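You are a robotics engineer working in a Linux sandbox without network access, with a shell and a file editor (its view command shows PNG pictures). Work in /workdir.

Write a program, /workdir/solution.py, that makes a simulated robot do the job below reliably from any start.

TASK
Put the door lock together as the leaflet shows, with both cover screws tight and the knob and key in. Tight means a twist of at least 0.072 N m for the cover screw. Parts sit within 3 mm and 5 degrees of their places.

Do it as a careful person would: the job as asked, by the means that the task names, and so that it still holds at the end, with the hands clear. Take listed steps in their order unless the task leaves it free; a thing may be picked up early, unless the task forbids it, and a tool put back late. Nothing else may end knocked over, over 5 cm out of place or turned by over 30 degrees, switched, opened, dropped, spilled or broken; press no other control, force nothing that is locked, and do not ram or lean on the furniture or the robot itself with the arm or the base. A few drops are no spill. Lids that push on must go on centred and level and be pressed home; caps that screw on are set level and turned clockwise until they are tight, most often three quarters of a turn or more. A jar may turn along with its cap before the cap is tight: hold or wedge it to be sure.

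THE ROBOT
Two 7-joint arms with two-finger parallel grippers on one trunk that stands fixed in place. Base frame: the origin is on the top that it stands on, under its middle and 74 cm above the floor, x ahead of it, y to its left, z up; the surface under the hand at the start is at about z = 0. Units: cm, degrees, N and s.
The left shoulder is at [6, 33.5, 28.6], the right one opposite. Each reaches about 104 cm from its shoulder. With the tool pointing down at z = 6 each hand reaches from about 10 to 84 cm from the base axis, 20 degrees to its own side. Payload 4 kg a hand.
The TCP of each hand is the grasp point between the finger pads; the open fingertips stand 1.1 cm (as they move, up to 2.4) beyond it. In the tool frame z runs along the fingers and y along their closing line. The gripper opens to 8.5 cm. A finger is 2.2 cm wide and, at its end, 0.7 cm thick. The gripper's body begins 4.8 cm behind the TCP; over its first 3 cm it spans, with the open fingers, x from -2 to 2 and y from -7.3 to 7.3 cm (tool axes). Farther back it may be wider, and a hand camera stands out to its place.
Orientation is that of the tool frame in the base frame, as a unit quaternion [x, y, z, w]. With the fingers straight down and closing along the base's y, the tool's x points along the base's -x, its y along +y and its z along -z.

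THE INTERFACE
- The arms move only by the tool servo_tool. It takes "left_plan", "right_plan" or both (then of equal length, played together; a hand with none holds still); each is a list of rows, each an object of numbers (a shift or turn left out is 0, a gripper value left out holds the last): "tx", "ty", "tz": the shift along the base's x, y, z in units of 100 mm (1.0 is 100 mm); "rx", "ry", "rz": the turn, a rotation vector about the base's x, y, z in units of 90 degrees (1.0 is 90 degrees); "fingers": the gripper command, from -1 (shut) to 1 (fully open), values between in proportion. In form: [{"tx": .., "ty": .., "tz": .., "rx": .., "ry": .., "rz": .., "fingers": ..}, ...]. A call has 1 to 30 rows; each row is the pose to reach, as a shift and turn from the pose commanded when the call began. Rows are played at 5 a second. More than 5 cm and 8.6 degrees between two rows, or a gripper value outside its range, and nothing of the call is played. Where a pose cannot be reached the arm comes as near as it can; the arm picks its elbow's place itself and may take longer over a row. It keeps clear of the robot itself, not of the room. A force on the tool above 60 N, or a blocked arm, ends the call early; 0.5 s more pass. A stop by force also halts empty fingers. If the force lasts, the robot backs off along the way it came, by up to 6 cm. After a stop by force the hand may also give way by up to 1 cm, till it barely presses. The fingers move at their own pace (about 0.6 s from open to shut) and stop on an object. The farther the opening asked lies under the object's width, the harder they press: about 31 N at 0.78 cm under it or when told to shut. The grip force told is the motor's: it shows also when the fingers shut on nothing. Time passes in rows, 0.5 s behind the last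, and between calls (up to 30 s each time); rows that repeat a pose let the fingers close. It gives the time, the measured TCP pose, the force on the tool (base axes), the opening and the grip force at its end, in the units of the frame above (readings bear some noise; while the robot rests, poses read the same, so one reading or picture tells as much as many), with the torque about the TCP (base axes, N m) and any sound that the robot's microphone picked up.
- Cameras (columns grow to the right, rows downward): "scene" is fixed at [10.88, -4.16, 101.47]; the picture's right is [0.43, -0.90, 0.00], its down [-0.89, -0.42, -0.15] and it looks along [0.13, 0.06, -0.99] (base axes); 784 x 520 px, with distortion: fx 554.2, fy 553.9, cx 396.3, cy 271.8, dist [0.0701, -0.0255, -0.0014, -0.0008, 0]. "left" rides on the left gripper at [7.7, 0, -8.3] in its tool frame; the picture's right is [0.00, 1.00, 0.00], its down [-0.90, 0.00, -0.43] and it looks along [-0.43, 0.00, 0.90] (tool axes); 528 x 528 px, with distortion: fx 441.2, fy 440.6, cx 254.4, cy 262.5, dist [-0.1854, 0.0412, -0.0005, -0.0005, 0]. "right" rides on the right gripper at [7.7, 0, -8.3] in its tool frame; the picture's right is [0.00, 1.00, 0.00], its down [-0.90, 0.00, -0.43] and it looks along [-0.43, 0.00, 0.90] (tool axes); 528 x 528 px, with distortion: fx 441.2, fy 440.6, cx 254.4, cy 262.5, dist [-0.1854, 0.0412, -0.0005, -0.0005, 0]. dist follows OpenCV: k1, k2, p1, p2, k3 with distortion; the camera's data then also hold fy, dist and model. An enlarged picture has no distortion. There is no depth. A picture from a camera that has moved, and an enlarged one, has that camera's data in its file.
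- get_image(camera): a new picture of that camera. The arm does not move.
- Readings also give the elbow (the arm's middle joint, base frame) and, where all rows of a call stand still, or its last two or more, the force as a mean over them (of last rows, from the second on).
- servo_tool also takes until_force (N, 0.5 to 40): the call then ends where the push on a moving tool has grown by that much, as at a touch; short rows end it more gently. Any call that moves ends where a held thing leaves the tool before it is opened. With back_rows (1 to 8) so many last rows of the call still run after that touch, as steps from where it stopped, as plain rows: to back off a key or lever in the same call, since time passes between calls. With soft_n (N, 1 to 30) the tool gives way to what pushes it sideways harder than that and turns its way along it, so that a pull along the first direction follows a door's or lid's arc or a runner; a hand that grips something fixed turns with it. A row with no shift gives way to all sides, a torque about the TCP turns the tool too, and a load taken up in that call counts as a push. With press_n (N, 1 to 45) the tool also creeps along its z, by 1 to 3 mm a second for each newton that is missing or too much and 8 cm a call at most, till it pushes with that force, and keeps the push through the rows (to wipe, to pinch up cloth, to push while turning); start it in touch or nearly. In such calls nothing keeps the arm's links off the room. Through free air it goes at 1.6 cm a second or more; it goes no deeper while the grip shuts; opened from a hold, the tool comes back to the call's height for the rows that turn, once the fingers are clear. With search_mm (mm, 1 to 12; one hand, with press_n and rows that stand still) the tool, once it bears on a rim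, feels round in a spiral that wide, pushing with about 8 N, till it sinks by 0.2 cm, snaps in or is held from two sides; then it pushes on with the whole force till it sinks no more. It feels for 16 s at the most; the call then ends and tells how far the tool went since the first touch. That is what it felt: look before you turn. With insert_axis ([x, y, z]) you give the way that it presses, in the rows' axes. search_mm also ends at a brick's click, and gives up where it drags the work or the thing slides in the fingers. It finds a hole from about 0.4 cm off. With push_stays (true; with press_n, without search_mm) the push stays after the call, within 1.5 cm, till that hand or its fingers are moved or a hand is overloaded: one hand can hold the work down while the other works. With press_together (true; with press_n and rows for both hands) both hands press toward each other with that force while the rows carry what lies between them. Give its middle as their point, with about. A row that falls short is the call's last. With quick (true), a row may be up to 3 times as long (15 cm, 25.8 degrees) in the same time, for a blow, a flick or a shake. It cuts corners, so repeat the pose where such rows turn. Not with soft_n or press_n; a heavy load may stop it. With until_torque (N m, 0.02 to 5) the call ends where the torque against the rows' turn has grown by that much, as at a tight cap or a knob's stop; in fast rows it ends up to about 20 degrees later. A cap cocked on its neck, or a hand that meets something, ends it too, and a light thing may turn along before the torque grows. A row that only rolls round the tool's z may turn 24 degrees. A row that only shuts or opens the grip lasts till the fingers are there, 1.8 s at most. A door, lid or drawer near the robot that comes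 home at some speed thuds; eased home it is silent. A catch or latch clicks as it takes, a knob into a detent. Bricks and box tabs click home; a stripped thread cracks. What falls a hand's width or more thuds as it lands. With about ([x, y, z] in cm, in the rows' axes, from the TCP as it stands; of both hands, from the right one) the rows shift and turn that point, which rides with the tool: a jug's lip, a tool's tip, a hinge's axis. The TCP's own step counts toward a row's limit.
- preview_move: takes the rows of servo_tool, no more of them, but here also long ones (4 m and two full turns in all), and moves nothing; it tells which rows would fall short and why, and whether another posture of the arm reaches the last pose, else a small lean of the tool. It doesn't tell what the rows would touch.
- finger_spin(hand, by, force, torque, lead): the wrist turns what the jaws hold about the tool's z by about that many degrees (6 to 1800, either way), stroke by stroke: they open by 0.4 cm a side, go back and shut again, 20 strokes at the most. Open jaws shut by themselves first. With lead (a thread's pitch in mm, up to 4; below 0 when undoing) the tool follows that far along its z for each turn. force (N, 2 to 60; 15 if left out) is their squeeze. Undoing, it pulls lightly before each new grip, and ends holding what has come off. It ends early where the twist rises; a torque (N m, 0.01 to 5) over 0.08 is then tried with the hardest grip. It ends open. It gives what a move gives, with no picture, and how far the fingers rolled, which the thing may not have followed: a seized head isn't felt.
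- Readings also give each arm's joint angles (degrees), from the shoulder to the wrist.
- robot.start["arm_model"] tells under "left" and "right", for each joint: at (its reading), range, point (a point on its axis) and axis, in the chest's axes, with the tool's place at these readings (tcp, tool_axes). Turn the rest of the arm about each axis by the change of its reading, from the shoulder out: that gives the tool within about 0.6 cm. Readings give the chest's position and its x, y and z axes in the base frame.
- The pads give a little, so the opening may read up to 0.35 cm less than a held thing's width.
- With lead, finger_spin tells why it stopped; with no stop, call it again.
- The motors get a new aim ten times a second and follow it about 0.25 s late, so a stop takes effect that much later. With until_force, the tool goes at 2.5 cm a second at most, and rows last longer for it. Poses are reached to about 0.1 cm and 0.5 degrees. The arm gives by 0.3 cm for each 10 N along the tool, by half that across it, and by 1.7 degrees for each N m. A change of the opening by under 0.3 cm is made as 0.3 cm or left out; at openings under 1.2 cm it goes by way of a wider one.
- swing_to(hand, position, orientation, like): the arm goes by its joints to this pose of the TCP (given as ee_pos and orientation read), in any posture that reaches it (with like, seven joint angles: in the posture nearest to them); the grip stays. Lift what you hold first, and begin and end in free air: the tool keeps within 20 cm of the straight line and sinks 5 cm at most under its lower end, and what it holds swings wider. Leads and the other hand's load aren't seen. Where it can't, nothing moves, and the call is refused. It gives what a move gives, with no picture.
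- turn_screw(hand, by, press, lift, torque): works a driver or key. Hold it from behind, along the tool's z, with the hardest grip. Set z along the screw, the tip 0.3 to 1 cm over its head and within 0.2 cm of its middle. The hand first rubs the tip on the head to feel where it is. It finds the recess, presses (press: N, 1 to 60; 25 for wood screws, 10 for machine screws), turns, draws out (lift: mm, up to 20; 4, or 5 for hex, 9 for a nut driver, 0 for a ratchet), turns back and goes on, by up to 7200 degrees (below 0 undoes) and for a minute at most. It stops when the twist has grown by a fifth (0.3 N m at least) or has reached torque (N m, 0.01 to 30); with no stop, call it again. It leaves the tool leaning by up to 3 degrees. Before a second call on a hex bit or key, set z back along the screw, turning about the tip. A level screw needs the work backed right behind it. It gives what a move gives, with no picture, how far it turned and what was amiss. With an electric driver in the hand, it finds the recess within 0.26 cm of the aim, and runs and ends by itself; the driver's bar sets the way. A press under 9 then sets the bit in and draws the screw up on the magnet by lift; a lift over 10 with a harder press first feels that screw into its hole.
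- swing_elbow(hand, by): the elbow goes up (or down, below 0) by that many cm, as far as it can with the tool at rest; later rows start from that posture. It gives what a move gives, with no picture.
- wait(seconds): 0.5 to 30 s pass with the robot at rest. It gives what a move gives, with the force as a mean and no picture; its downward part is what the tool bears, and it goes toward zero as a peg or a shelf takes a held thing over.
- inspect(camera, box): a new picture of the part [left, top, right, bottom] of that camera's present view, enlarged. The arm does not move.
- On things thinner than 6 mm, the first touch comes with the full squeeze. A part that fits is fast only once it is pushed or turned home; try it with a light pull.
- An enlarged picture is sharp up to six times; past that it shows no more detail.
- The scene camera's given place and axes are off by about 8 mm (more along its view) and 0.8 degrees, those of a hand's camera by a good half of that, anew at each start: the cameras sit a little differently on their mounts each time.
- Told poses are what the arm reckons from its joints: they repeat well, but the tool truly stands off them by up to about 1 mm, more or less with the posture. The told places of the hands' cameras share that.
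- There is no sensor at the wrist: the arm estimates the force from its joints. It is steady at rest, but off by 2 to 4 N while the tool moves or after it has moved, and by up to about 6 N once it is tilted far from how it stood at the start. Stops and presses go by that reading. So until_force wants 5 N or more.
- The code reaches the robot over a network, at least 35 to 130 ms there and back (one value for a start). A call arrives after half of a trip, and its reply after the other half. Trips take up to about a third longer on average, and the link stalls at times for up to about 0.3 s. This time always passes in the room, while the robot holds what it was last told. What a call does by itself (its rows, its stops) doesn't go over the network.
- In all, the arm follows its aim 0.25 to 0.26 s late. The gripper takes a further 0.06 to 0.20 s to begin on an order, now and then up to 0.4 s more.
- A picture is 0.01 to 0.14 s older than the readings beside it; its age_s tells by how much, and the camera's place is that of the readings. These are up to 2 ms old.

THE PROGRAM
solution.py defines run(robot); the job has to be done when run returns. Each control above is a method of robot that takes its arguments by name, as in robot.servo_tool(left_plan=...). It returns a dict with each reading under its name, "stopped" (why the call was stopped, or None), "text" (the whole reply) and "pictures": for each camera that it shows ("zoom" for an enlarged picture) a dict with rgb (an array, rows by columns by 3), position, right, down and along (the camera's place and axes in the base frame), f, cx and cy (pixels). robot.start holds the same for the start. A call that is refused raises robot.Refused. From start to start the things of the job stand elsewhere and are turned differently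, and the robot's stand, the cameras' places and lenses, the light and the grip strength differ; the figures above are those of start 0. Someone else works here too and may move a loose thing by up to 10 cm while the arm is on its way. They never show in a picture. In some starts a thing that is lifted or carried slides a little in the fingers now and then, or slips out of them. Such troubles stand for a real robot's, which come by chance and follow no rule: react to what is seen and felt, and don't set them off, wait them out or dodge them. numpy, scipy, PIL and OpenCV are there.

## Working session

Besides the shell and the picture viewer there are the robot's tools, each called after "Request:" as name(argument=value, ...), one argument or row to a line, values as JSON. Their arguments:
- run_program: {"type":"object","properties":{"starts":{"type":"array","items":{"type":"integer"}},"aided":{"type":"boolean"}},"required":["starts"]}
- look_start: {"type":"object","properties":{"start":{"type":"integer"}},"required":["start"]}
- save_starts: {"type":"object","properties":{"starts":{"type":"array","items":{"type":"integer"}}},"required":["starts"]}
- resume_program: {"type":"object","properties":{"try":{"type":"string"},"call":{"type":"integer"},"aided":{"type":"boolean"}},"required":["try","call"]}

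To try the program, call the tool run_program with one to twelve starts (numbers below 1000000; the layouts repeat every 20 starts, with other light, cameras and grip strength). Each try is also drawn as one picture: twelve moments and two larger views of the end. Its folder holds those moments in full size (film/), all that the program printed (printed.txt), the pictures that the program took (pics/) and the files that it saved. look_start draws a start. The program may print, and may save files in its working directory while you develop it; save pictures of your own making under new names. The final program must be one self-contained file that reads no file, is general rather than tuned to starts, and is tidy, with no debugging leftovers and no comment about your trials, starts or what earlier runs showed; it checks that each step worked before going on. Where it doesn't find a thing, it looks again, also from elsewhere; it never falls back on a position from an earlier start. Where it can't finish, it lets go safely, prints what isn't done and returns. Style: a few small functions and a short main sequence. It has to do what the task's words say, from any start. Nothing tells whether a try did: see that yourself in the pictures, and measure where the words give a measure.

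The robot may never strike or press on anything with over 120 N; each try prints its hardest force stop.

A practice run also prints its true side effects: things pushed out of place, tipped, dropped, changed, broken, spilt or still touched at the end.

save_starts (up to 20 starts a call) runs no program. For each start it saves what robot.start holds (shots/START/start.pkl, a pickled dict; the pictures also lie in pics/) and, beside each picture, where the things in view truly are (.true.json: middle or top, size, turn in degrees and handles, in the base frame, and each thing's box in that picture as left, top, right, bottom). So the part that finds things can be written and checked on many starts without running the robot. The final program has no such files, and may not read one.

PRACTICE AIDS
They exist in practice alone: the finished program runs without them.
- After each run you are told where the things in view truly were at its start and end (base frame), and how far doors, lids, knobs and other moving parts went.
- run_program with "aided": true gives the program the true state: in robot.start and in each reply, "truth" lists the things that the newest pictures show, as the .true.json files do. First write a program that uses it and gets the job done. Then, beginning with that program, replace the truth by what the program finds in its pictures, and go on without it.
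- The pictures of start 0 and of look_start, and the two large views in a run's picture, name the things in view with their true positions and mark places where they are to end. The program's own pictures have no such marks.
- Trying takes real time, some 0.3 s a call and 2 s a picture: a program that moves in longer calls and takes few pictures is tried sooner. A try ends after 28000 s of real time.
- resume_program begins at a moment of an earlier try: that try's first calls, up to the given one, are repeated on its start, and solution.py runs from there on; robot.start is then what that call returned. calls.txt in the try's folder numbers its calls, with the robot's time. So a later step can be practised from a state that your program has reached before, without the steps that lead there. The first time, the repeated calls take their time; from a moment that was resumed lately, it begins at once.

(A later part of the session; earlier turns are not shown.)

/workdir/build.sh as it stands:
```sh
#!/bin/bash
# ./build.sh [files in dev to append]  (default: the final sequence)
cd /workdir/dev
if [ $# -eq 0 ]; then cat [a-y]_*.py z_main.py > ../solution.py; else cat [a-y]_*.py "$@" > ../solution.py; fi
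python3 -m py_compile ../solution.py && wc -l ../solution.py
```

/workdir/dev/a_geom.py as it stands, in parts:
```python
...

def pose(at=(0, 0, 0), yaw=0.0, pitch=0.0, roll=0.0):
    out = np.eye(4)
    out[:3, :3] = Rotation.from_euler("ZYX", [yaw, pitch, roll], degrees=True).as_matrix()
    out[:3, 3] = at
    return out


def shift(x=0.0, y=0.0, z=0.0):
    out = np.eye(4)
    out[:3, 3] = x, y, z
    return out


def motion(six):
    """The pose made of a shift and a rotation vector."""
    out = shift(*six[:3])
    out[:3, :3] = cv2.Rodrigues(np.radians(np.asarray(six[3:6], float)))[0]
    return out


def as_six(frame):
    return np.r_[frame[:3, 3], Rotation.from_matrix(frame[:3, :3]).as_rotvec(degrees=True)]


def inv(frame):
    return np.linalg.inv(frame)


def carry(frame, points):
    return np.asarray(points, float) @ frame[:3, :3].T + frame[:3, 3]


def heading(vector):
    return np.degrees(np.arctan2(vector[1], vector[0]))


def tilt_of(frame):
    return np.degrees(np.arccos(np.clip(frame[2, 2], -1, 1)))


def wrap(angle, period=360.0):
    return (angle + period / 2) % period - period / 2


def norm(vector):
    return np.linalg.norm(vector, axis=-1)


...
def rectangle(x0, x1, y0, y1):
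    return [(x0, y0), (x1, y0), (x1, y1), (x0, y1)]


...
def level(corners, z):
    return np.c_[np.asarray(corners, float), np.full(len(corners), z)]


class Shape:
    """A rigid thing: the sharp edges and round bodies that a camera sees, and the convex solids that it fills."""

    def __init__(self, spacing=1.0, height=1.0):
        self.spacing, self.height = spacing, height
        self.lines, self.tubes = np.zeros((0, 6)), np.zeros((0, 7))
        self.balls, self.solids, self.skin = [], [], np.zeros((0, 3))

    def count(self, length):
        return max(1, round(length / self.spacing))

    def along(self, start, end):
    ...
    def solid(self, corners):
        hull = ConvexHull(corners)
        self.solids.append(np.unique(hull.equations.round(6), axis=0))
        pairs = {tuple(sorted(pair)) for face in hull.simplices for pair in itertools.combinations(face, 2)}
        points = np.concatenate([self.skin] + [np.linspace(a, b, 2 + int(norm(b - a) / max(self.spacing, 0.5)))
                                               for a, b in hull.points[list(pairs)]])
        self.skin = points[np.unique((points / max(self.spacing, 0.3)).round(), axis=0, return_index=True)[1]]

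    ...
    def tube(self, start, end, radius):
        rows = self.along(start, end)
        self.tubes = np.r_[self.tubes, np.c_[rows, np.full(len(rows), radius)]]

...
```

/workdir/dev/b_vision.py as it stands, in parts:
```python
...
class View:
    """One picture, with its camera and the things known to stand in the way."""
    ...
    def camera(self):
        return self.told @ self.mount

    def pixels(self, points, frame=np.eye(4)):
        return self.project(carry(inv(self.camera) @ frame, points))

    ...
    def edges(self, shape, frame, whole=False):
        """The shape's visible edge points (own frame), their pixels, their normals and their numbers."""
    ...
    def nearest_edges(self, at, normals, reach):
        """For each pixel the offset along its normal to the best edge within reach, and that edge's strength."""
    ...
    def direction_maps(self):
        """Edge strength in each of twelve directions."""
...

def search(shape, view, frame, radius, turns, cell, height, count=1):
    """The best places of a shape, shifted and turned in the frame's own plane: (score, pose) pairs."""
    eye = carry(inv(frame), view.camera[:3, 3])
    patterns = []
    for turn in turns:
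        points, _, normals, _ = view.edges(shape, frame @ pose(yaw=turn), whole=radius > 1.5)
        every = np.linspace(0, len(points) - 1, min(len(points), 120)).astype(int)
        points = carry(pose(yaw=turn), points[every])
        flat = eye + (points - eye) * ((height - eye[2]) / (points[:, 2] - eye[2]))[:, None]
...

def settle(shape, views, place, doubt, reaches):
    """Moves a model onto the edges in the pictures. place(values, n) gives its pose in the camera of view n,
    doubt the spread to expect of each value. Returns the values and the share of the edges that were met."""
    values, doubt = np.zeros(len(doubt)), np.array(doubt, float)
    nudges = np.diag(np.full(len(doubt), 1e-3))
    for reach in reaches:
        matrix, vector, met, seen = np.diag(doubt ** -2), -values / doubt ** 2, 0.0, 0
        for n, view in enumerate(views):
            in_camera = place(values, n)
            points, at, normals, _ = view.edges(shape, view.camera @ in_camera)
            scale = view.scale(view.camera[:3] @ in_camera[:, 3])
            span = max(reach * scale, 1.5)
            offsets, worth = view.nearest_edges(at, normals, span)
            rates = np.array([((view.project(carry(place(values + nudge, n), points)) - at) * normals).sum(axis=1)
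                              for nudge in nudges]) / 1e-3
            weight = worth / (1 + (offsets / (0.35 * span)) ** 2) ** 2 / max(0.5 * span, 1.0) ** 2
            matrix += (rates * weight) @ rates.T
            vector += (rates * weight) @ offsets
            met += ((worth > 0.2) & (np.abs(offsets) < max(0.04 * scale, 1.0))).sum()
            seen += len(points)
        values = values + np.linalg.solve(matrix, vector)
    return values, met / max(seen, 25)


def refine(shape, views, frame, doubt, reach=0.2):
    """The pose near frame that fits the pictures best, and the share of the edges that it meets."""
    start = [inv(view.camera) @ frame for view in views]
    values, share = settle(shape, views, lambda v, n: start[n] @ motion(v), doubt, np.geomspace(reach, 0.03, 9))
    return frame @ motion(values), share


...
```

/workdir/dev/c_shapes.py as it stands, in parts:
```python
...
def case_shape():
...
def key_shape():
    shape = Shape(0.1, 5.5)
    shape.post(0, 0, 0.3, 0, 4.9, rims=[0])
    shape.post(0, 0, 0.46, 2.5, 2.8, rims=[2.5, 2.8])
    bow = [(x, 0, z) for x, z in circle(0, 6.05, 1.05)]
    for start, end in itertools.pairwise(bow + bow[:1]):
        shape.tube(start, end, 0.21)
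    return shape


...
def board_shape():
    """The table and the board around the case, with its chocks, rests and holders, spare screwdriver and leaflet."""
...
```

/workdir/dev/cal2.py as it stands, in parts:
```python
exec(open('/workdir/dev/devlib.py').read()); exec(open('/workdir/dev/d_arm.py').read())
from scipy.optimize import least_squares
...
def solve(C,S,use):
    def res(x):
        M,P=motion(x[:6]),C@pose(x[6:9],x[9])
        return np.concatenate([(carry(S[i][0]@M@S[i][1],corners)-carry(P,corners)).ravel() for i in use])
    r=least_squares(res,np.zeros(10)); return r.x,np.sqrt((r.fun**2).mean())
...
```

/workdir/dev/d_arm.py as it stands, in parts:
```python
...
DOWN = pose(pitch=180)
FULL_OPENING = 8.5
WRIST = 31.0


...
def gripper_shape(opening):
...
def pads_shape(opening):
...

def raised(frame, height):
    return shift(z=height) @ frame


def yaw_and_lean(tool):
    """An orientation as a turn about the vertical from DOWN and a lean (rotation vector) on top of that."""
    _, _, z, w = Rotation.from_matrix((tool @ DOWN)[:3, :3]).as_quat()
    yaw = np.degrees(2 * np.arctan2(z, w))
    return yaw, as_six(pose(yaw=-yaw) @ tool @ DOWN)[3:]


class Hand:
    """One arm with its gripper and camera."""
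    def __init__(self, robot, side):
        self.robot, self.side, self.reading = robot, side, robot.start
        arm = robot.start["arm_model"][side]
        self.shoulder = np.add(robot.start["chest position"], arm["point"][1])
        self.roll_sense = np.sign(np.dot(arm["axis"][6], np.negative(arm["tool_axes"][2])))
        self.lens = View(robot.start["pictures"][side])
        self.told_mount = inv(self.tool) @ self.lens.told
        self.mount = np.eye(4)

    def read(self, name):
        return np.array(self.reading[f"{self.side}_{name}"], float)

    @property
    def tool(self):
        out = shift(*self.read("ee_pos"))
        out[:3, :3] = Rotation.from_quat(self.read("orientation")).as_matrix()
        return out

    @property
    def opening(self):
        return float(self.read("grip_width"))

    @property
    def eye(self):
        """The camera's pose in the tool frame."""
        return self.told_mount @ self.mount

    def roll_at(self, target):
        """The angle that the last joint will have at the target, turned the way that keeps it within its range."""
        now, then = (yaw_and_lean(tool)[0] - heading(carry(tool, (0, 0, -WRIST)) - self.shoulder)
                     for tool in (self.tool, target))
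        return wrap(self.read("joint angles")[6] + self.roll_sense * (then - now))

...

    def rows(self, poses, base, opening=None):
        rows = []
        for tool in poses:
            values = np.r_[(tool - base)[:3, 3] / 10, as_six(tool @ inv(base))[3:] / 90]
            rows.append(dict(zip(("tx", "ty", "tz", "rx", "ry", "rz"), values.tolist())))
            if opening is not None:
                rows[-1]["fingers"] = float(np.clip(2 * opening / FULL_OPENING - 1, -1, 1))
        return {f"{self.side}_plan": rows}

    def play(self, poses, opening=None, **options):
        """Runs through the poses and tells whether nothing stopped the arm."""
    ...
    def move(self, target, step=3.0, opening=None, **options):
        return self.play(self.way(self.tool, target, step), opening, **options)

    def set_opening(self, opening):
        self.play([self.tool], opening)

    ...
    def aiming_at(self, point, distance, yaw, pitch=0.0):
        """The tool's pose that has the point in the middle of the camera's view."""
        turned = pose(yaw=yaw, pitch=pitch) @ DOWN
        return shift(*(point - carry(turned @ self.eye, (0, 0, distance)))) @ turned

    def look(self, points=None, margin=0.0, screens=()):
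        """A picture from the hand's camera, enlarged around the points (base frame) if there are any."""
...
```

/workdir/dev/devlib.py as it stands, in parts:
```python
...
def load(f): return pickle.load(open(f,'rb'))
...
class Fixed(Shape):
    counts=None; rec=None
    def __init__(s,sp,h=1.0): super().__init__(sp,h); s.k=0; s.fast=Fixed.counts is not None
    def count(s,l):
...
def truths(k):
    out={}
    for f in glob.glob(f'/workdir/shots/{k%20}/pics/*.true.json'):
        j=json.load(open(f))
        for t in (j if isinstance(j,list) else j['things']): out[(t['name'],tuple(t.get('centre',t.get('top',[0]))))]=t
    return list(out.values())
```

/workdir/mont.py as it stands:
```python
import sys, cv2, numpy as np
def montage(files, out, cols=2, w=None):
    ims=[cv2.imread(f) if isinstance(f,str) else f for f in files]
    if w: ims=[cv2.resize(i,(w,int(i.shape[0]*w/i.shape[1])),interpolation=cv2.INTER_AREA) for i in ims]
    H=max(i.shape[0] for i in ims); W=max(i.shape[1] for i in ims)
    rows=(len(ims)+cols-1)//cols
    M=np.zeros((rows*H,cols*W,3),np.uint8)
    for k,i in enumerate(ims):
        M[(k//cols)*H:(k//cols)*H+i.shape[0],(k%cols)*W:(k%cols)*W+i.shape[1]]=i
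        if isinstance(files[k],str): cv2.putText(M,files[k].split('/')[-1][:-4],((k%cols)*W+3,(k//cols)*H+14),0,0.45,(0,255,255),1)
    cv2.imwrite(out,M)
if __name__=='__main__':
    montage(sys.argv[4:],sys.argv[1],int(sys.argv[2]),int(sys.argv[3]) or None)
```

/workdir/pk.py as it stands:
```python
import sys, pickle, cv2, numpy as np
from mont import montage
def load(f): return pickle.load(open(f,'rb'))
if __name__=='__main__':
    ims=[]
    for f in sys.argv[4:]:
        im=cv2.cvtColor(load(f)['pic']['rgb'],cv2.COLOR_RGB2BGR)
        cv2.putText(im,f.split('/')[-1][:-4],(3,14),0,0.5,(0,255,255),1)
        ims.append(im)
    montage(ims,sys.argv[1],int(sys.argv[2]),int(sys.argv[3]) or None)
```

Request:
run_program(
  starts=[9,12],
  aided=true,
)

```text
start 9: the program ran to its end; ended at 67 s after 36 calls; force stops 0; side effects: none; picture: runs/008_start9/film.png
truly, at the start (base frame, cm): dead bolt middle [24.9, 27.6, 1.9], turned 152.0 degrees; lock lever middle [21.0, 36.2, 2.0], turned -90.0 degrees; lock lever middle [27.2, 36.2, 2.0], turned -90.0 degrees; lock lever middle [33.4, 36.2, 2.0], turned -90.0 degrees; latch follower middle [36.9, 44.8, 2.2], turned 0.0 degrees; spring latch middle [46.1, 30.8, 1.8], turned 178.0 degrees; lock cover middle [23.0, -16.0, 2.9], turned -90.0 degrees; door knob middle [44.3, -6.8, 4.8], turned -153.0 degrees; door key middle [42.7, 7.5, 4.8], turned -90.0 degrees; cover screw middle [37.6, 3.2, 1.3], turned -45.0 degrees; cover screw middle [33.3, -18.1, 1.3], turned -165.0 degrees; electric cross screwdriver middle [41.9, -21.5, 16.9], turned -90.0 degrees; way bar (green end pushed in: it drives in; red: o middle [41.4, -21.5, 11.8], slid to 0.5 (shut -0.5, open 0.5); lock case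 middle [29.0, 3.5, 2.5], turned -90.0 degrees; electric cross screwdriver shaft middle [42.0, -21.5, 6.5], turned to -0.0 degrees (shut 0.0, open 360.0); lock work board middle [31.5, 3.5, 2.3], turned -90.0 degrees
truly, at the end (base frame, cm): dead bolt middle [24.9, 27.6, 1.9], turned 152.0 degrees; lock lever middle [21.0, 36.2, 2.0], turned -90.0 degrees; lock lever middle [27.2, 36.2, 2.0], turned -90.0 degrees; lock lever middle [33.4, 36.2, 2.0], turned -90.0 degrees; latch follower middle [36.9, 44.8, 2.2], turned 0.0 degrees; spring latch middle [46.1, 30.8, 1.8], turned 178.0 degrees; lock cover middle [23.0, -16.0, 2.9], turned -90.0 degrees; door knob middle [44.3, -6.8, 4.8], turned -153.0 degrees; door key middle [42.7, 7.5, 4.8], turned -90.0 degrees; cover screw middle [37.6, 3.2, 1.3], turned -45.0 degrees; cover screw middle [33.3, -18.1, 1.3], turned -165.0 degrees; electric cross screwdriver middle [41.9, -21.5, 16.9], turned -90.0 degrees; way bar (green end pushed in: it drives in; red: o middle [41.4, -21.5, 11.8], slid to 0.5 (shut -0.5, open 0.5); washing tub middle [43.5, -52.5, 5.0], turned -90.0 degrees; orange gym shorts middle [44.5, -54.1, 4.1], its own corners (two of the hem, then the upper outer ends) [[48.2, -56.3, 0.6], [47.4, -48.1, 0.6], [47.0, -46.6, 3.2], [55.6, -55.2, 1.9]], the middle of its top edge [45.9, -47.1, 7.6], 17% lying open; cross screwdriver middle [29.0, -31.5, 2.5], turned 0.0 degrees
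truly, parts that move: way bar (green end pushed in: it drives in; red: o slides from -5 (shut) to 5 (open) mm: 5 at the start, 5 to 5 on the way, 5 at the end; electric cross screwdriver shaft turns from 0 (shut) to 360 (open) degrees: -0 at the start, -0 to -0 on the way, -0 at the end

start 12: the program ran to its end; ended at 72 s after 37 calls; force stops 0; side effects: none; picture: runs/008_start12/film.png
truly, at the start (base frame, cm): dead bolt middle [20.5, 9.0, 1.9], turned 161.0 degrees; lock lever middle [26.0, 16.2, 2.0], turned -90.0 degrees; lock lever middle [32.2, 16.2, 2.0], turned -90.0 degrees; lock lever middle [38.4, 16.2, 2.0], turned -90.0 degrees; latch follower middle [50.5, 5.0, 2.2], turned -179.0 degrees; spring latch middle [50.2, 15.7, 1.9], turned -110.0 degrees; lock cover middle [28.0, -36.0, 2.9], turned -90.0 degrees; door knob middle [46.4, -27.7, 4.8], turned -14.0 degrees; door key middle [47.7, -12.5, 4.8], turned -90.0 degrees; cover screw middle [43.0, -3.8, 1.3], turned 38.0 degrees; electric cross screwdriver middle [46.9, -41.5, 16.9], turned -90.0 degrees; way bar (green end pushed in: it drives in; red: o middle [46.4, -41.5, 11.8], slid to 0.5 (shut -0.5, open 0.5); electric cross screwdriver shaft middle [47.0, -41.5, 6.5], turned to -0.0 degrees (shut 0.0, open 360.0); tool block middle [47.0, -41.5, 4.5], turned -90.0 degrees; lock leaflet middle [63.7, -16.5, 13.3], turned -90.0 degrees; cross screwdriver middle [34.0, -51.5, 2.5], turned 0.0 degrees
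truly, at the end (base frame, cm): dead bolt middle [20.5, 9.0, 1.9], turned 161.0 degrees; lock lever middle [26.0, 16.2, 2.0], turned -90.0 degrees; lock lever middle [32.2, 16.2, 2.0], turned -90.0 degrees; lock lever middle [38.4, 16.2, 2.0], turned -90.0 degrees; latch follower middle [50.5, 5.0, 2.2], turned -179.0 degrees; spring latch middle [50.2, 15.7, 1.9], turned -110.0 degrees; lock cover middle [28.0, -36.0, 2.9], turned -90.0 degrees; door knob middle [46.4, -27.7, 4.8], turned -14.0 degrees; door key middle [47.7, -12.5, 4.8], turned -90.0 degrees; cover screw middle [43.0, -3.8, 1.3], turned 38.0 degrees; electric cross screwdriver middle [46.9, -41.5, 16.9], turned -90.0 degrees; way bar (green end pushed in: it drives in; red: o middle [46.4, -41.5, 11.8], slid to 0.5 (shut -0.5, open 0.5); electric cross screwdriver shaft middle [47.0, -41.5, 6.5], turned to -0.0 degrees (shut 0.0, open 360.0); cross screwdriver middle [34.0, -51.5, 2.5], turned 0.0 degrees; tool block middle [47.0, -41.5, 4.5], turned -90.0 degrees; lock case middle [34.0, -16.5, 2.5], turned -90.0 degrees
truly, parts that move: way bar (green end pushed in: it drives in; red: o slides from -5 (shut) to 5 (open) mm: 5 at the start, 5 to 5 on the way, 5 at the end; electric cross screwdriver shaft turns from 0 (shut) to 360 (open) degrees: -0 at the start, -0 to -0 on the way, -0 at the end
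```

```bash
cd /workdir && cat runs/008_start{9,12}/log.txt | cut -c1-130; python3 pk.py tmp/a.png 4 396 runs/008_start9/{left_s0,left_s1,right_s1,right_s0}.pkl runs/008_start12/{left_s0,left_s1,right_s1,right_s0}.pkl
```

```text
right [ 33. -43.  30.] err 0.03 0.2 None [  6.  -2.  26. 110.   1.  72.  65.] [  5. -34.  71.]
left [33. 35. 29.] err 0.08 0.2 None [ 77. -26.  84. 113.  -0.  72.  96.] [ 3. 50. 67.]
left [33. 11. 29.] err 0.11 0.2 None [ 87.  -4.  68. 117. -24.  58.  82.] [ 7. 35. 71.]
left [31.  6. 18.] err 0.11 0.2 None [ 66.  30.  54. 113. -47.  73. 147.] [16. 14. 65.]
left [29. 11. 14.] err 0.07 0.2 None [-12.  26. -15. 145. -80.  39. 165.] [24. 37. 66.]
left [27.  6. 12.] err 6.07 49.0 None [-18.  28. -24. 145. -80.  34. 164.] [24. 40. 66.]
left [32.  1. 13.] err 0.04 0.5 None [ 67.  36.  26.  95. -16.  65.   9.] [16. 10. 62.]
left [32.  6. 18.] err 0.02 0.5 None [ 87.  24.  54. 113. -23.  54. -67.] [ 8. 16. 67.]
left [33. 43. 30.] err 0.05 0.1 None [ 89. -40.  65. 111.  36.  89.  13.] [ 7. 60. 61.]
right [ 33. -35.  29.] err 0.06 0.4 None [  3.   3.  36. 113. -24.  80. 130.] [  9. -34.  71.]
right [ 33. -11.  29.] err 0.06 0.3 None [ 26.  -0.   9. 116. -28.  60.  86.] [  6. -34.  71.]
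right [31.  1. 18.] err 0.08 0.3 None [ 37.  26.   2. 104. -30.  58. 118.] [ 21. -22.  66.]
right [29. -4. 14.] err 0.06 0.3 None [ 16.  26.   0. 144. -95.  43. 164.] [ 24. -28.  66.]
right [27.  1. 12.] err 5.37 42.0 None [  -3.   27.  -35.  145. -120.   23.  176.] [ 25. -35.  66.]
right [32.  6. 13.] err 0.06 0.1 None [  31.   49.  -46.   82. -151.  -74.  145.] [ 33. -18.  57.]
right [31.  1. 18.] err 0.06 0.2 None [  32.   27.  -29.  101. -164.  -56.   67.] [ 22. -23.  66.]
right [ 33. -43.  30.] err 0.09 0.2 None [-100.   17.  -97.  108. -162.  -75. -136.] [  3. -44.  69.]
right [ 33. -43.  30.] err 0.05 0.4 None [ -0.  -2.  20. 110.   1.  72.  65.] [  5. -34.  71.]
left [33. 35. 29.] err 0.11 0.2 None [-29.   4.   1. 112. -22.  79. 128.] [ 8. 35. 71.]
left [33. 11. 29.] err 0.11 0.1 None [ -5.   1. -22. 115. -28.  60.  86.] [ 6. 34. 71.]
left [ 36. -14.  18.] err 0.04 0.5 None [ 27.  45. -32.  77.  -4.  61.  86.] [32. 20. 59.]
left [34. -9. 14.] err 0.03 0.4 None [ -3.  47. -57. 124. -34.  -4.  91.] [36. 35. 58.]
left [ 32. -14.  12.] err 0.07 0.2 None [  45.   36.  -31.  109. -116.  -30.  103.] [23. 16. 63.]
left [ 37. -19.  13.] err 0.06 0.5 None [  45.   66.  -47.   41. -144.  -94.  151.] [33.  6. 46.]
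left [ 36. -14.  18.] err 0.05 0.5 None [  41.   44.  -30.   72. -158.  -70.   63.] [28. 14. 59.]
left [33. 43. 30.] err 0.06 0.4 None [-100.   16.  -96.  108. -163.  -75. -136.] [ 3. 44. 69.]
right [ 33. -35.  29.] err 0.07 0.2 None [ -4.   4.  29. 112. -24.  80. 130.] [  9. -34.  71.]
right [ 33. -11.  29.] err 0.04 0.3 None [ 20.   0.   3. 116. -28.  60.  87.] [  6. -33.  71.]
right [ 36. -19.  18.] err 0.11 0.3 None [ 12.  24.   6. 109. -24.  66. 143.] [ 23. -30.  67.]
right [ 34. -24.  14.] err 0.07 0.4 None [-14.  29.  15. 132. -55.  61. 164.] [ 26. -38.  65.]
right [ 32. -19.  12.] err 3.98 28.7 None [-23.  18.  -7. 145. -69.  37. 151.] [ 18. -38.  69.]
right [ 37. -14.  13.] err 0.06 0.3 None [ 53.  30.  28. 106. -12.  59.  25.] [ 19. -16.  65.]
right [ 36. -19.  18.] err 0.09 0.3 None [ 67.  18.  54. 119. -19.  51. -48.] [ 12. -21.  68.]
right [ 33. -43.  30.] err 0.07 0.3 None [ 78. -26.  71. 111.  25.  79.  31.] [  3. -51.  67.]
```

View /workdir/tmp/a.png

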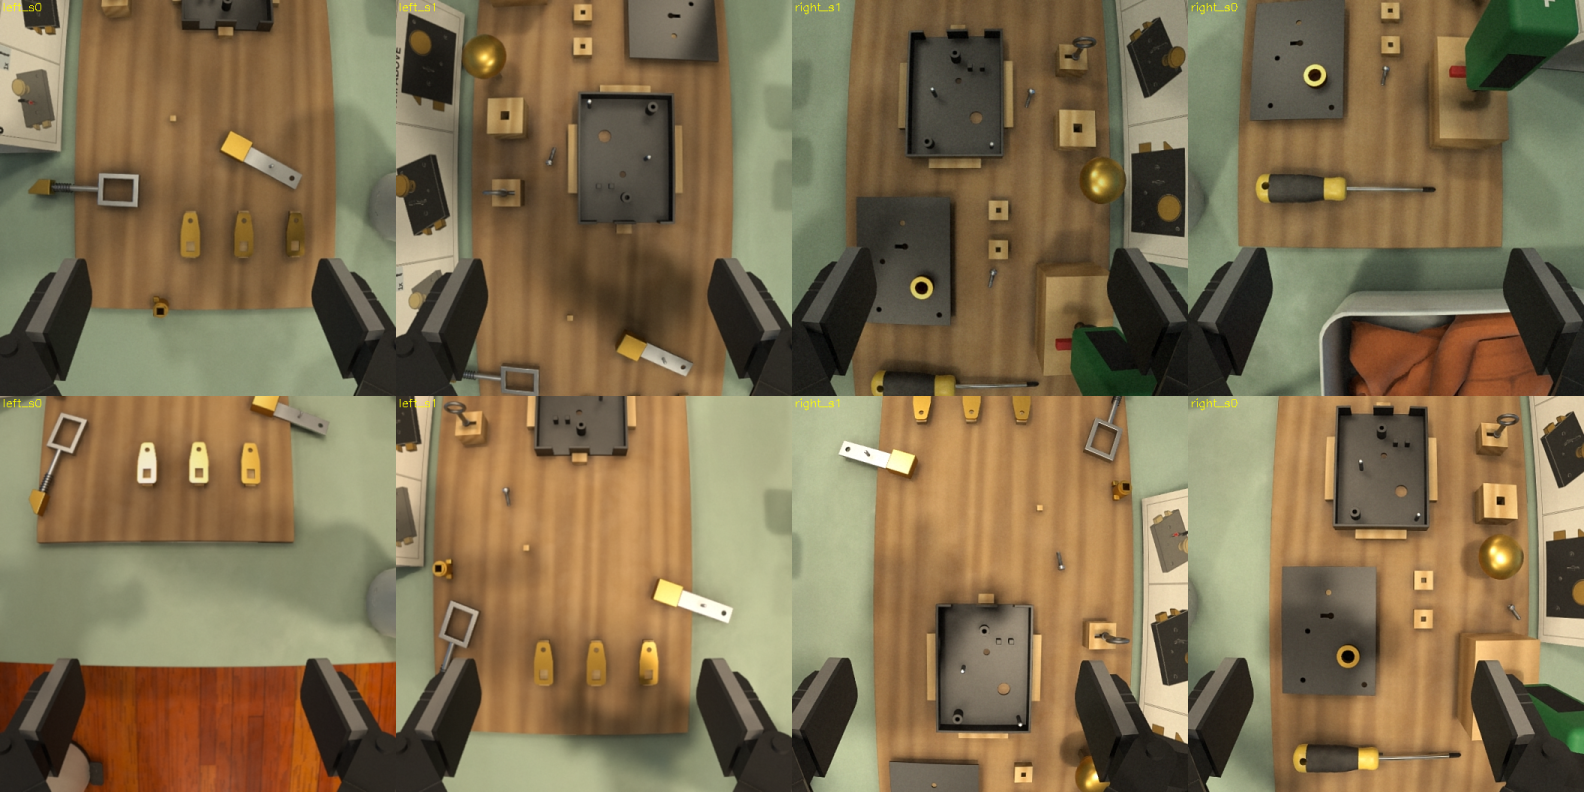

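```bash
cd /workdir && python3 - <<'E'
s=open('dev/d_arm.py').read()
s=s.replace('''WRIST = 31.0
''','''UPPER_ARM, FOREARM, WRIST = 42.1, 31.4, 31.0
EASY_ANGLES = np.array([0, 35, 0, 80, 0, 68, 0])
EASY_SPANS = np.array([150, 48, 150, 58, 110, 44, 150])
''')
s=s.replace('''        self.roll_sense = np.sign(np.dot(arm["axis"][6], np.negative(arm["tool_axes"][2])))
''','''        self.sign = 1 if side == "left" else -1
''')
a=s.index('    def roll_at'); b=s.index('    def rows(')
s=s[:a]+'''    def posture(self, tool):
        """The joint angles for a pose of the tool, with the elbow straight up."""
        span = carry(tool, (0, 0, -WRIST)) - self.shoulder
        reach, sign = norm(span), self.sign
        bend = np.arccos(np.clip((reach ** 2 - UPPER_ARM ** 2 - FOREARM ** 2) / (2 * UPPER_ARM * FOREARM), -1, 1))
        lean = np.arccos(span[2] / reach) - np.arctan2(FOREARM * np.sin(bend), UPPER_ARM + FOREARM * np.cos(bend))
        lean, bend = np.degrees([lean, bend])
        wrist = pose(yaw=heading(span), pitch=lean + bend).T @ tool
        return np.array([-sign * heading(span), lean, 0, bend, sign * heading(wrist[:, 2]), tilt_of(wrist),
                         -sign * heading(wrist[2])])

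    def strain(self, poses):
        """How far the joints go from their easy angles at these poses; past 1 they are close to their limits."""
        return max((np.abs(self.posture(tool) - EASY_ANGLES) / EASY_SPANS).max() for tool in poses)

    def way(self, start, end, step=3.0):
        """Poses a row apart from start to end, in an arc around the shoulder, turning the way that the wrist can."""
        ends = []
        for tool in (start, end):
            out, (yaw, lean) = tool[:3, 3] - self.shoulder, yaw_and_lean(tool)
            ends.append(np.r_[norm(out[:2]), heading(out), out[2], yaw, lean])
        change = ends[1] - ends[0]
        change[3] = wrap(change[3])
        turns = [change[3]] if abs(change[3]) < 10 else [change[3], change[3] - 360 * np.sign(change[3])]
        ways = []
        for change[3] in turns:
            length = norm([change[0], np.radians(change[1]) * max(ends[0][0], ends[1][0]), change[2]])
            count = int(max(length / step, norm(change[3:]) / min(2.5 * step, 7.5))) + 1
            ways.append([shift(*self.shoulder) @ pose(yaw=bearing) @ pose((radius, 0, z), yaw - bearing)
                         @ motion([0, 0, 0, *lean]) @ DOWN
                         for radius, bearing, z, yaw, *lean in np.linspace(ends[0], ends[0] + change, count + 1)[1:]])
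        return min(ways, key=lambda poses: (poses and self.strain(poses)) + 0.001 * len(poses))

'''+s[b:]
s=s.replace('''    def set_opening(''','''    def swing(self, target):
        """Goes to a pose high above the table by the joints, which also brings the elbow upright."""
        self.reading = self.robot.swing_to(hand=self.side, position=target[:3, 3].tolist(),
                                           orientation=Rotation.from_matrix(target[:3, :3]).as_quat().tolist(),
                                           like=self.posture(target).tolist())

    def set_opening(''')
s=s.replace("(poses and self.strain(poses))","self.strain(poses)")
open('dev/d_arm.py','w').write(s)
s=open('dev/a_geom.py').read()
a=s.index('def pose('); b=s.index('def shift(')
s=s[:a]+'''def pose(at=(0, 0, 0), yaw=0.0, pitch=0.0, roll=0.0):
    angles = np.radians([yaw, pitch, roll])
    (cy, cp, cr), (sy, sp, sr) = np.cos(angles), np.sin(angles)
    return np.array([[cy * cp, cy * sp * sr - sy * cr, cy * sp * cr + sy * sr, at[0]],
                     [sy * cp, sy * sp * sr + cy * cr, sy * sp * cr - cy * sr, at[1]],
                     [-sp, cp * sr, cp * cr, at[2]], [0, 0, 0, 1]])


'''+s[b:]
open('dev/a_geom.py','w').write(s)
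E
cat >> dev/devlib.py <<'E'
exec(open('/workdir/dev/d_arm.py').read())
class FakeRobot:
    class Refused(Exception): pass
    def __init__(s,k): s.start=load(f'/workdir/shots/{k%20}/start.pkl')
E
cat > dev/k1.py <<'E'
exec(open('/workdir/dev/devlib.py').read())
r=FakeRobot(12); H=[Hand(r,'left'),Hand(r,'right')]
for h in H:
    print(h.posture(h.tool).round(),h.read('joint angles'))
print(H[1].posture(pose((33,-43,30),225)@DOWN).round(),'[0 -2 20 110 1 72 65]')
print(H[1].posture(H[1].aiming_at(np.array((34,-16.5,2.5)),26,-45,25)).round(),'[12 24 6 109 -24 66 143]')
print(H[0].posture(H[0].aiming_at(np.array((33,8,1)),39,90,25.5)).round(),'[-5 1 -22 115 -28 60 86]')
for k in range(20):
    o=[]
    for t in truths(k):
        if t['name'] in('dead bolt','lock lever','latch follower','spring latch','lock cover','door knob','door key','cover screw','electric cross screwdriver'):
            c=t['centre']; z=20 if 'elec' in t['name'] else c[2]+2
            s=[min(h.strain([pose((c[0],c[1],z),y)@DOWN]) for y in range(0,360,45)) for h in H]
            if min(s)>.8: o.append(f"{t['name'][-6:]}({c[0]:.0f},{c[1]:.0f}) {s[0]:.2f}/{s[1]:.2f}")
    print(k,o)
E
python3 dev/k1.py
```

```text
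[ 32.  37.   0.  57.   0.  86. 148.] [ 21.5  38.9 -22.1  57.   13.7  86.4 140.1]
[ -16.   25.    0.   84.   -0.   71. -164.] [  14.1   30.    49.2   85.1  -23.    75.4 -142.7]
[-19.  -2.   0. 110.   0.  72.  64.] [0 -2 20 110 1 72 65]
[  8.  24.   0. 109. -22.  65. 140.] [12 24 6 109 -24 66 143]
[ 18.  -0.   0. 116. -28.  59.  85.] [-5 1 -22 115 -28 60 86]
0 []
1 ['d bolt(11,7) 1.28/0.91', ' latch(42,27) 0.98/0.83']
2 [' lever(38,31) 1.10/1.07', 'llower(48,29) 0.84/1.38']
3 ['d bolt(16,-9) 0.83/1.33']
4 ['d bolt(14,-4) 0.96/1.16', ' screw(36,-38) 1.38/1.20']
5 ['d bolt(14,-9) 0.85/1.34', ' screw(49,-23) 0.87/0.81', ' screw(39,-29) 0.86/1.11']
6 [' screw(48,-23) 0.82/0.81']
7 ['d bolt(20,4) 1.09/0.90']
8 ['d bolt(10,1) 1.13/1.08']
9 [' lever(21,36) 1.64/0.92', ' lever(27,36) 1.44/1.18', ' lever(33,36) 1.24/1.38', 'llower(37,45) 1.08/1.38', ' latch(46,31) 0.90/1.38']
10 ['d bolt(23,-0) 0.95/0.97', 'llower(40,29) 1.04/0.88', ' screw(40,-32) 1.38/1.08', ' screw(41,-37) 1.38/1.07']
11 [' lever(38,31) 1.10/1.07', 'llower(47,36) 0.86/1.38']
12 [' cover(28,-36) 1.20/1.35']
13 [' lever(33,31) 1.24/0.81', ' latch(28,37) 1.42/1.38']
14 ['d bolt(19,1) 1.05/0.99', ' cover(28,-36) 1.20/1.35']
15 ['llower(33,34) 1.25/1.09']
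16 [' latch(35,36) 1.22/1.38', ' screw(33,-33) 0.94/1.28']
17 [' screw(37,-38) 1.38/1.17']
18 []
19 ['d bolt(11,8) 1.36/0.87', ' lever(33,31) 1.24/0.81', 'llower(42,32) 1.00/1.38']
```

```bash
cd /workdir && python3 - <<'E'
import re
s=open('dev/a_geom.py').read()
s=s.replace('''    def __init__(self, spacing=1.0, height=1.0):
        self.spacing, self.height = spacing, height
''','''    def __init__(self, spacing):
        self.spacing = spacing
''')
s=s.replace('''    def count(self, length):
        return max(1, round(length / self.spacing))
''','''    @property
    def middle(self):
        return (self.skin.min(axis=0) + self.skin.max(axis=0)) / 2

    def count(self, length):
        return max(1, round(length / self.spacing))
''')
s=s.replace('''def tilt_of(''','''def raised(frame, height):
    return shift(z=height) @ frame


def tilt_of(''')
open('dev/a_geom.py','w').write(s)
s=open('dev/c_shapes.py').read()
s=re.sub(r'Shape\(([\d.]+), [\d.]+\)',r'Shape(\1)',s)
s=s.replace('''        shape.tube(start, end, 0.21)
''','''        shape.tube(start, end, 0.21)
        shape.solid(np.r_[np.add(start, 0.18 * np.eye(3)), np.subtract(end, 0.18 * np.eye(3))])
''')
open('dev/c_shapes.py','w').write(s)
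s=open('dev/d_arm.py').read()
s=s.replace('''def raised(frame, height):
    return shift(z=height) @ frame


''','')
open('dev/d_arm.py','w').write(s)
s=open('dev/devlib.py').read()
s=s.replace("def __init__(s,sp,h=1.0): super().__init__(sp,h)","def __init__(s,sp,h=1.0): super().__init__(sp)")
open('dev/devlib.py','w').write(s)

s=open('dev/b_vision.py').read()
a=s.index('def search('); b=s.index('def settle(')
s=s[:a]+'''def search(shape, view, start, radius, turns, cell, count=1):
    """The best places of a shape when it is shifted level from start and turned about its middle: (score, pose)."""
    middle, eye = carry(start, shape.middle), view.camera[:3, 3]
    frames = [pose(middle, turn) @ shift(*-middle) @ start for turn in turns]
    outlines = [view.edges(shape, frame, whole=radius > 2) for frame in frames]
    if min(len(points) for points, *_ in outlines) < 8:
        return []
    height, patterns = np.median(carry(frames[0], outlines[0][0])[:, 2]), []
    for frame, (points, _, normals, _) in zip(frames, outlines):
        some = np.linspace(0, len(points) - 1, min(len(points), 120)).astype(int)
        rays = carry(frame, points[some]) - eye
        flat = eye + rays * (height - eye[2]) / rays[:, 2:] - middle
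        patterns.append(((flat[:, :2] / cell).round().astype(int), (heading(normals[some].T) / 15).round().astype(int)))
    free, rim = int(np.ceil(radius / cell)), max(np.abs(cells).max() for cells, _ in patterns)
    steps = cell * np.arange(-free - rim, free + rim + 1)
    plane = np.stack(np.broadcast_arrays(middle[0] + steps[:, None], middle[1] + steps, height), axis=-1)
    grid = view.pixels(plane).astype(np.float32)
    spread = np.ones((2 * round(0.6 * cell * view.scale(middle)) + 1,) * 2, np.uint8)
    maps = np.array([cv2.remap(cv2.dilate(m, spread), grid, None, cv2.INTER_LINEAR) for m in view.direction_maps()])
    maps -= 0.8 * maps.mean(axis=0)
    side = 2 * free + 1
    scores = np.zeros((len(patterns), side, side), np.float32)
    for score, (cells, ways) in zip(scores, patterns):
        for (i, j), way in zip(cells + rim, ways % 12):
            score += maps[way, i:i + side, j:j + side]
        score /= len(ways)
    found, gap = [], max(2, round(min(1.0, radius / 3) / cell))
    for _ in range(count):
        k, i, j = np.unravel_index(scores.argmax(), scores.shape)
        found.append((scores[k, i, j], shift(cell * (i - free), cell * (j - free)) @ frames[k]))
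        scores[:, max(0, i - gap):i + gap + 1, max(0, j - gap):j + gap + 1] = -1
    return found


'''+s[b:]
a=s.index('def settle(')
s=s[:a]+'''def refine(shape, views, frame, doubt, reach=0.2, axes=np.eye(4)):
    """Moves a shape onto the edges in the pictures; doubt is the spread to expect of its shift and turn in the given
    axes. Returns the pose and the share of the visible edges that it meets."""
    pivot = shift(*carry(frame, shape.middle)) @ shift(*-axes[:3, 3]) @ axes
    from_pivot, values, doubt = inv(pivot) @ frame, np.zeros(6), np.array(doubt, float)
    for reach in np.geomspace(reach, 0.03, 9):
        frame, *nudged = (pivot @ motion(values + nudge) @ from_pivot for nudge in 1e-3 * np.eye(7, 6, -1))
        matrix, vector, met, seen = np.diag(doubt ** -2), -values / doubt ** 2, 0.0, 0
        for view in views:
            points, at, normals, _ = view.edges(shape, frame)
            scale = view.scale(pivot[:3, 3])
            span = max(reach * scale, 1.5)
            offsets, worth = view.nearest_edges(at, normals, span)
            rates = 1e3 * np.array([((view.pixels(points, other) - at) * normals).sum(axis=1) for other in nudged])
            weight = worth / (1 + (offsets / (0.35 * span)) ** 2) ** 2 / max(0.5 * span, 1.0) ** 2
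            matrix += (rates * weight) @ rates.T
            vector += (rates * weight) @ offsets
            met += ((worth > 0.2) & (np.abs(offsets) < max(0.04 * scale, 1.0))).sum()
            seen += max(len(points), 25)
        values += np.linalg.solve(matrix, vector)
    return pivot @ motion(values) @ from_pivot, met / seen


def locate(shape, view, starts, radius, turns, doubt, cell=0.1):
    """Searches around each of the starts and refines what it finds: the best pose and its share."""
    fits = [refine(shape, [view], found, doubt, 2 * cell)
            for start in starts for _, found in search(shape, view, start, radius, turns, cell)]
    return max(fits, key=lambda fit: fit[1], default=(starts[0], 0.0))
'''
open('dev/b_vision.py','w').write(s)
E
cat > dev/t1.py <<'E'
exec(open('/workdir/dev/devlib.py').read())
import time
CASE=case_shape()
for k in (9,12):
    for n in ('left_s0','left_s1','right_s1','right_s0'):
        v=View(load(f'runs/008_start{k}/{n}.pkl')['pic']); t=time.time()
        c=v.camera[:3,3]
        f=search(CASE,v,pose((c[0],c[1],1)),20,range(0,360,3),.25,2); t1=time.time()-t
        F,sh=locate(CASE,v,[raised(f[0][1],z) for z in (-.8,0,.8)],1,[-1.5,0,1.5],(.3,.3,.5,1,1,1))
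        print(k,n,[round(float(a),2) for a,_ in f],as_six(F).round(1),round(sh,2),round(t1,2),round(time.time()-t,2))
E
python3 dev/t1.py
```

```text
9 left_s0 [0.24, 0.23] [  53.5   19.1    1.1    0.2    0.2 -179.6] 0.25 0.38 0.5
9 left_s1 [0.52, 0.29] [28.7  3.5  1.  -0.1 -0.5 -0.2] 0.81 0.36 0.5
9 right_s1 [0.44, 0.31] [29.5  4.   1.4 -0.2 -0.8 -0.2] 0.81 0.34 0.49
9 right_s0 [0.35, 0.26] [ 23.8 -15.9   1.   -0.5   0.7  -0.1] 0.3 0.34 0.49
12 left_s0 [0.27, 0.25] [ 26.1  19.3  -0.2  -0.1  -1.1 178.4] 0.15 0.34 0.48
12 left_s1 [0.23, 0.23] [46.2 -3.   2.1  0.3 -0.2  0.3] 0.23 0.34 0.5
12 right_s1 [0.54, 0.35] [ 33.1 -17.    0.6  -0.    0.2  -0.3] 0.86 0.33 0.47
12 right_s0 [0.5, 0.37] [ 33.3 -17.    0.5  -0.1   0.2  -0.3] 0.88 0.34 0.49
```

```bash
cd /workdir && cat > dev/e_bench.py <<'E'


# ---------------------------------------------------------------- the workbench

BOARD_TOP = 1.0
HIGH = 32.0
FAR_ENOUGH = 2.0
LOOKOUTS = [(33, 8), (33, -8), (33, 33), (33, -33), (24, 20), (24, -20), (44, 20), (44, -20), (44, 44), (44, -44)]
CALIBRATION_VIEWS = [(-100, 30, 24), (-80, -15, 22), (0, -15, 26), (80, -15, 22), (100, 30, 21)]
ON_A_SURFACE = (0.3, 0.3, 0.3, 1, 1, 2)


class Unfinished(Exception):
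    """A step of the job could not be done."""


class Thing:
    """Something on the table, with its pose once it has been found."""

    def __init__(self, name, shape):
        self.name, self.shape, self.pose = name, shape, None

    @property
    def middle(self):
        return carry(self.pose, self.shape.middle)


class Bench:
    """The two hands and what is known of the things on the table."""

    def __init__(self, robot):
        self.hands = [Hand(robot, "left"), Hand(robot, "right")]
        self.case, self.board = Thing("case", case_shape()), Thing("board", board_shape())
        self.things = [self.case, self.board]

    def clearance(self, movers, ignore=()):
        """How near the moving (shape, pose) pairs come to the things."""
        gap = FAR_ENOUGH
        for (shape, frame), thing in itertools.product(movers, self.things):
            if thing.pose is not None and thing not in ignore:
                between = inv(thing.pose) @ frame
                gap = min(gap, thing.shape.distance(carry(between, shape.skin), FAR_ENOUGH),
                          shape.distance(carry(inv(between), thing.shape.skin), FAR_ENOUGH))
        return gap

    def route(self, hand, start, end):
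        """The poses up, across and down from start to end, no higher than what stands in the way asks for."""
        gripper = gripper_shape(round(hand.opening, 1))
        for height in np.arange(min(start[2, 3], end[2, 3]), 50, 2.0):
            up, over = (raised(tool, max(0, height - tool[2, 3])) for tool in (start, end))
            across = hand.way(up, over)
            if all(self.clearance([(gripper, tool)]) > 1.2 for tool in across):
                break
        return hand.way(start, up) + [up] + across + [over] + hand.way(over, end)

    def travel(self, hand, target):
        hand.play(self.route(hand, hand.tool, target))

    def park(self, hand):
        """Takes a hand to its own side of the table."""
        rest = pose((42, 45 * hand.sign, HIGH), 135 * hand.sign) @ DOWN
        if hand.tool[2, 3] < HIGH - 8:
            self.travel(hand, rest)
        if np.abs(hand.read("joint angles") - hand.posture(rest)).max() > 20:
            self.swing(hand, rest)

    def swing(self, hand, target):
        if hand.tool[2, 3] < HIGH - 0.5:
            hand.move(raised(hand.tool, HIGH - hand.tool[2, 3]))
        hand.swing(target)

    def make_room_for(self, hand):
        self.park(self.hands[hand is self.hands[0]])

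    def overview(self, x, y):
        """A picture from high above this place, and the hand that took it."""
        hand = self.hands[y < 0]
        self.make_room_for(hand)
        self.swing(hand, hand.aiming_at(np.array([x, y, 0]), HIGH + 11, 90 * hand.sign, 25.5))
        return hand, hand.look()

    def find_case(self):
        for x, y in LOOKOUTS:
            _, view = self.overview(x, y)
            for _, guess in search(self.case.shape, view, pose((x, y, BOARD_TOP)), 22, range(0, 360, 3), 0.25, 2):
                found, share = locate(self.case.shape, view, [raised(guess, z) for z in (-0.8, 0, 0.8)], 1,
                                      [-1.5, 0, 1.5], ON_A_SURFACE)
                if share > 0.6:
                    self.case.pose = self.board.pose = pose(found[:3, 3], heading(found[:, 0]))
                    return
        raise Unfinished("the lock case was not found")

    def calibrate(self, hand):
        """Finds how the camera sits on the hand, and where the case lies, from several views of the case."""
        self.make_room_for(hand)
        case, corners, sights = self.case, level(rectangle(-5, 5, -7, 7), 1.5), []
        for turn, pitch, distance in CALIBRATION_VIEWS:
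            yaw = heading(case.middle - hand.shoulder) + 180 + hand.sign * turn
            self.travel(hand, hand.aiming_at(case.middle, distance, yaw, pitch))
            view = hand.look()
            found, share = locate(case.shape, view, [raised(case.pose, z) for z in np.linspace(-1.6, 1.6, 9)], 2.5,
                                  [-1, 0, 1], ON_A_SURFACE)
            if share > 0.6:
                sights.append((view.told, carry(inv(view.camera) @ found, corners)))
        if len(sights) < 4:
            raise Unfinished("the case was not seen well enough")

        def misfit(values):
            lying = carry(case.pose @ pose(values[6:9], values[9]), corners)
            return np.ravel([carry(told @ motion(values[:6]), seen) - lying for told, seen in sights])

        values = least_squares(misfit, np.zeros(10)).x
        hand.mount = motion(values[:6])
        case.pose = self.board.pose = case.pose @ pose(values[6:9], values[9])
E
cat > dev/debug.py <<'E'

import pickle, time, os
np.set_printoptions(suppress=True, linewidth=200)
LOG = open('log.txt','a', buffering=1)
def log(*a): print(*a, file=LOG)
def dump(name, v, **more):
    pickle.dump(dict(mount=v.mount, pic=dict(rgb=v.rgb, right=v.told[:3,0], down=v.told[:3,1], along=v.told[:3,2], position=v.told[:3,3], f=v.focal[0], fy=v.focal[1], cx=v.centre[0], cy=v.centre[1], dist=v.lens), **more), open(name+'.pkl','wb'))
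def _wrap(cls, name, after):
    old = getattr(cls, name)
    def new(self, *a, **k):
        r = old(self, *a, **k); after(self, r, *a, **k); return r
    setattr(cls, name, new)
def _moved(h, T, what):
    e = as_six(inv(T)@h.tool)
    log(f"{h.reading['t']:.0f}s", what, h.side[0], np.round(T[:3,3],1), 'err %.2f %.1f'%(norm(e[:3]),norm(e[3:])), h.reading['stopped'] or '', h.read('joint angles').round().astype(int), 'drift', int(np.abs(h.read('joint angles')-h.posture(h.tool)).max()))
_wrap(Bench, 'travel', lambda b, r, h, T, *a, **k: _moved(h, T, 'travel'))
_wrap(Hand, 'swing', lambda h, r, T: _moved(h, T, 'swing'))
E
cat > dev/exp6.py <<'E'

def run(robot):
    b = Bench(robot)
    b.find_case(); log('case', as_six(b.case.pose).round(2))
    for h in b.hands:
        b.calibrate(h); log('mount', as_six(h.mount).round(2), 'case', as_six(b.case.pose).round(2))
        for n,w in enumerate((6.0,2.0)):
            h.set_opening(w); dump(f'{h.side}_p{n}', h.look(carry(h.tool, pads_shape(w).skin), .2), tool=h.tool, w=h.opening)
        h.set_opening(8.5)
    for n,(x,y) in enumerate([LOOKOUTS[i] for i in (1,3,0,2)]):
        h, v = b.overview(x,y); dump(f's{n}', v, case=b.case.pose)
        for i in range(3):
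            for j in range(3):
                box=[int(a) for a in (i*168,j*168,i*168+192,j*168+192)]
                dump(f's{n}_{i}{j}', View(robot.inspect(camera=h.side, box=box)['pictures']['zoom'], h.mount))
E
./build.sh debug.py exp6.py
```

```text
805 ../solution.py
```

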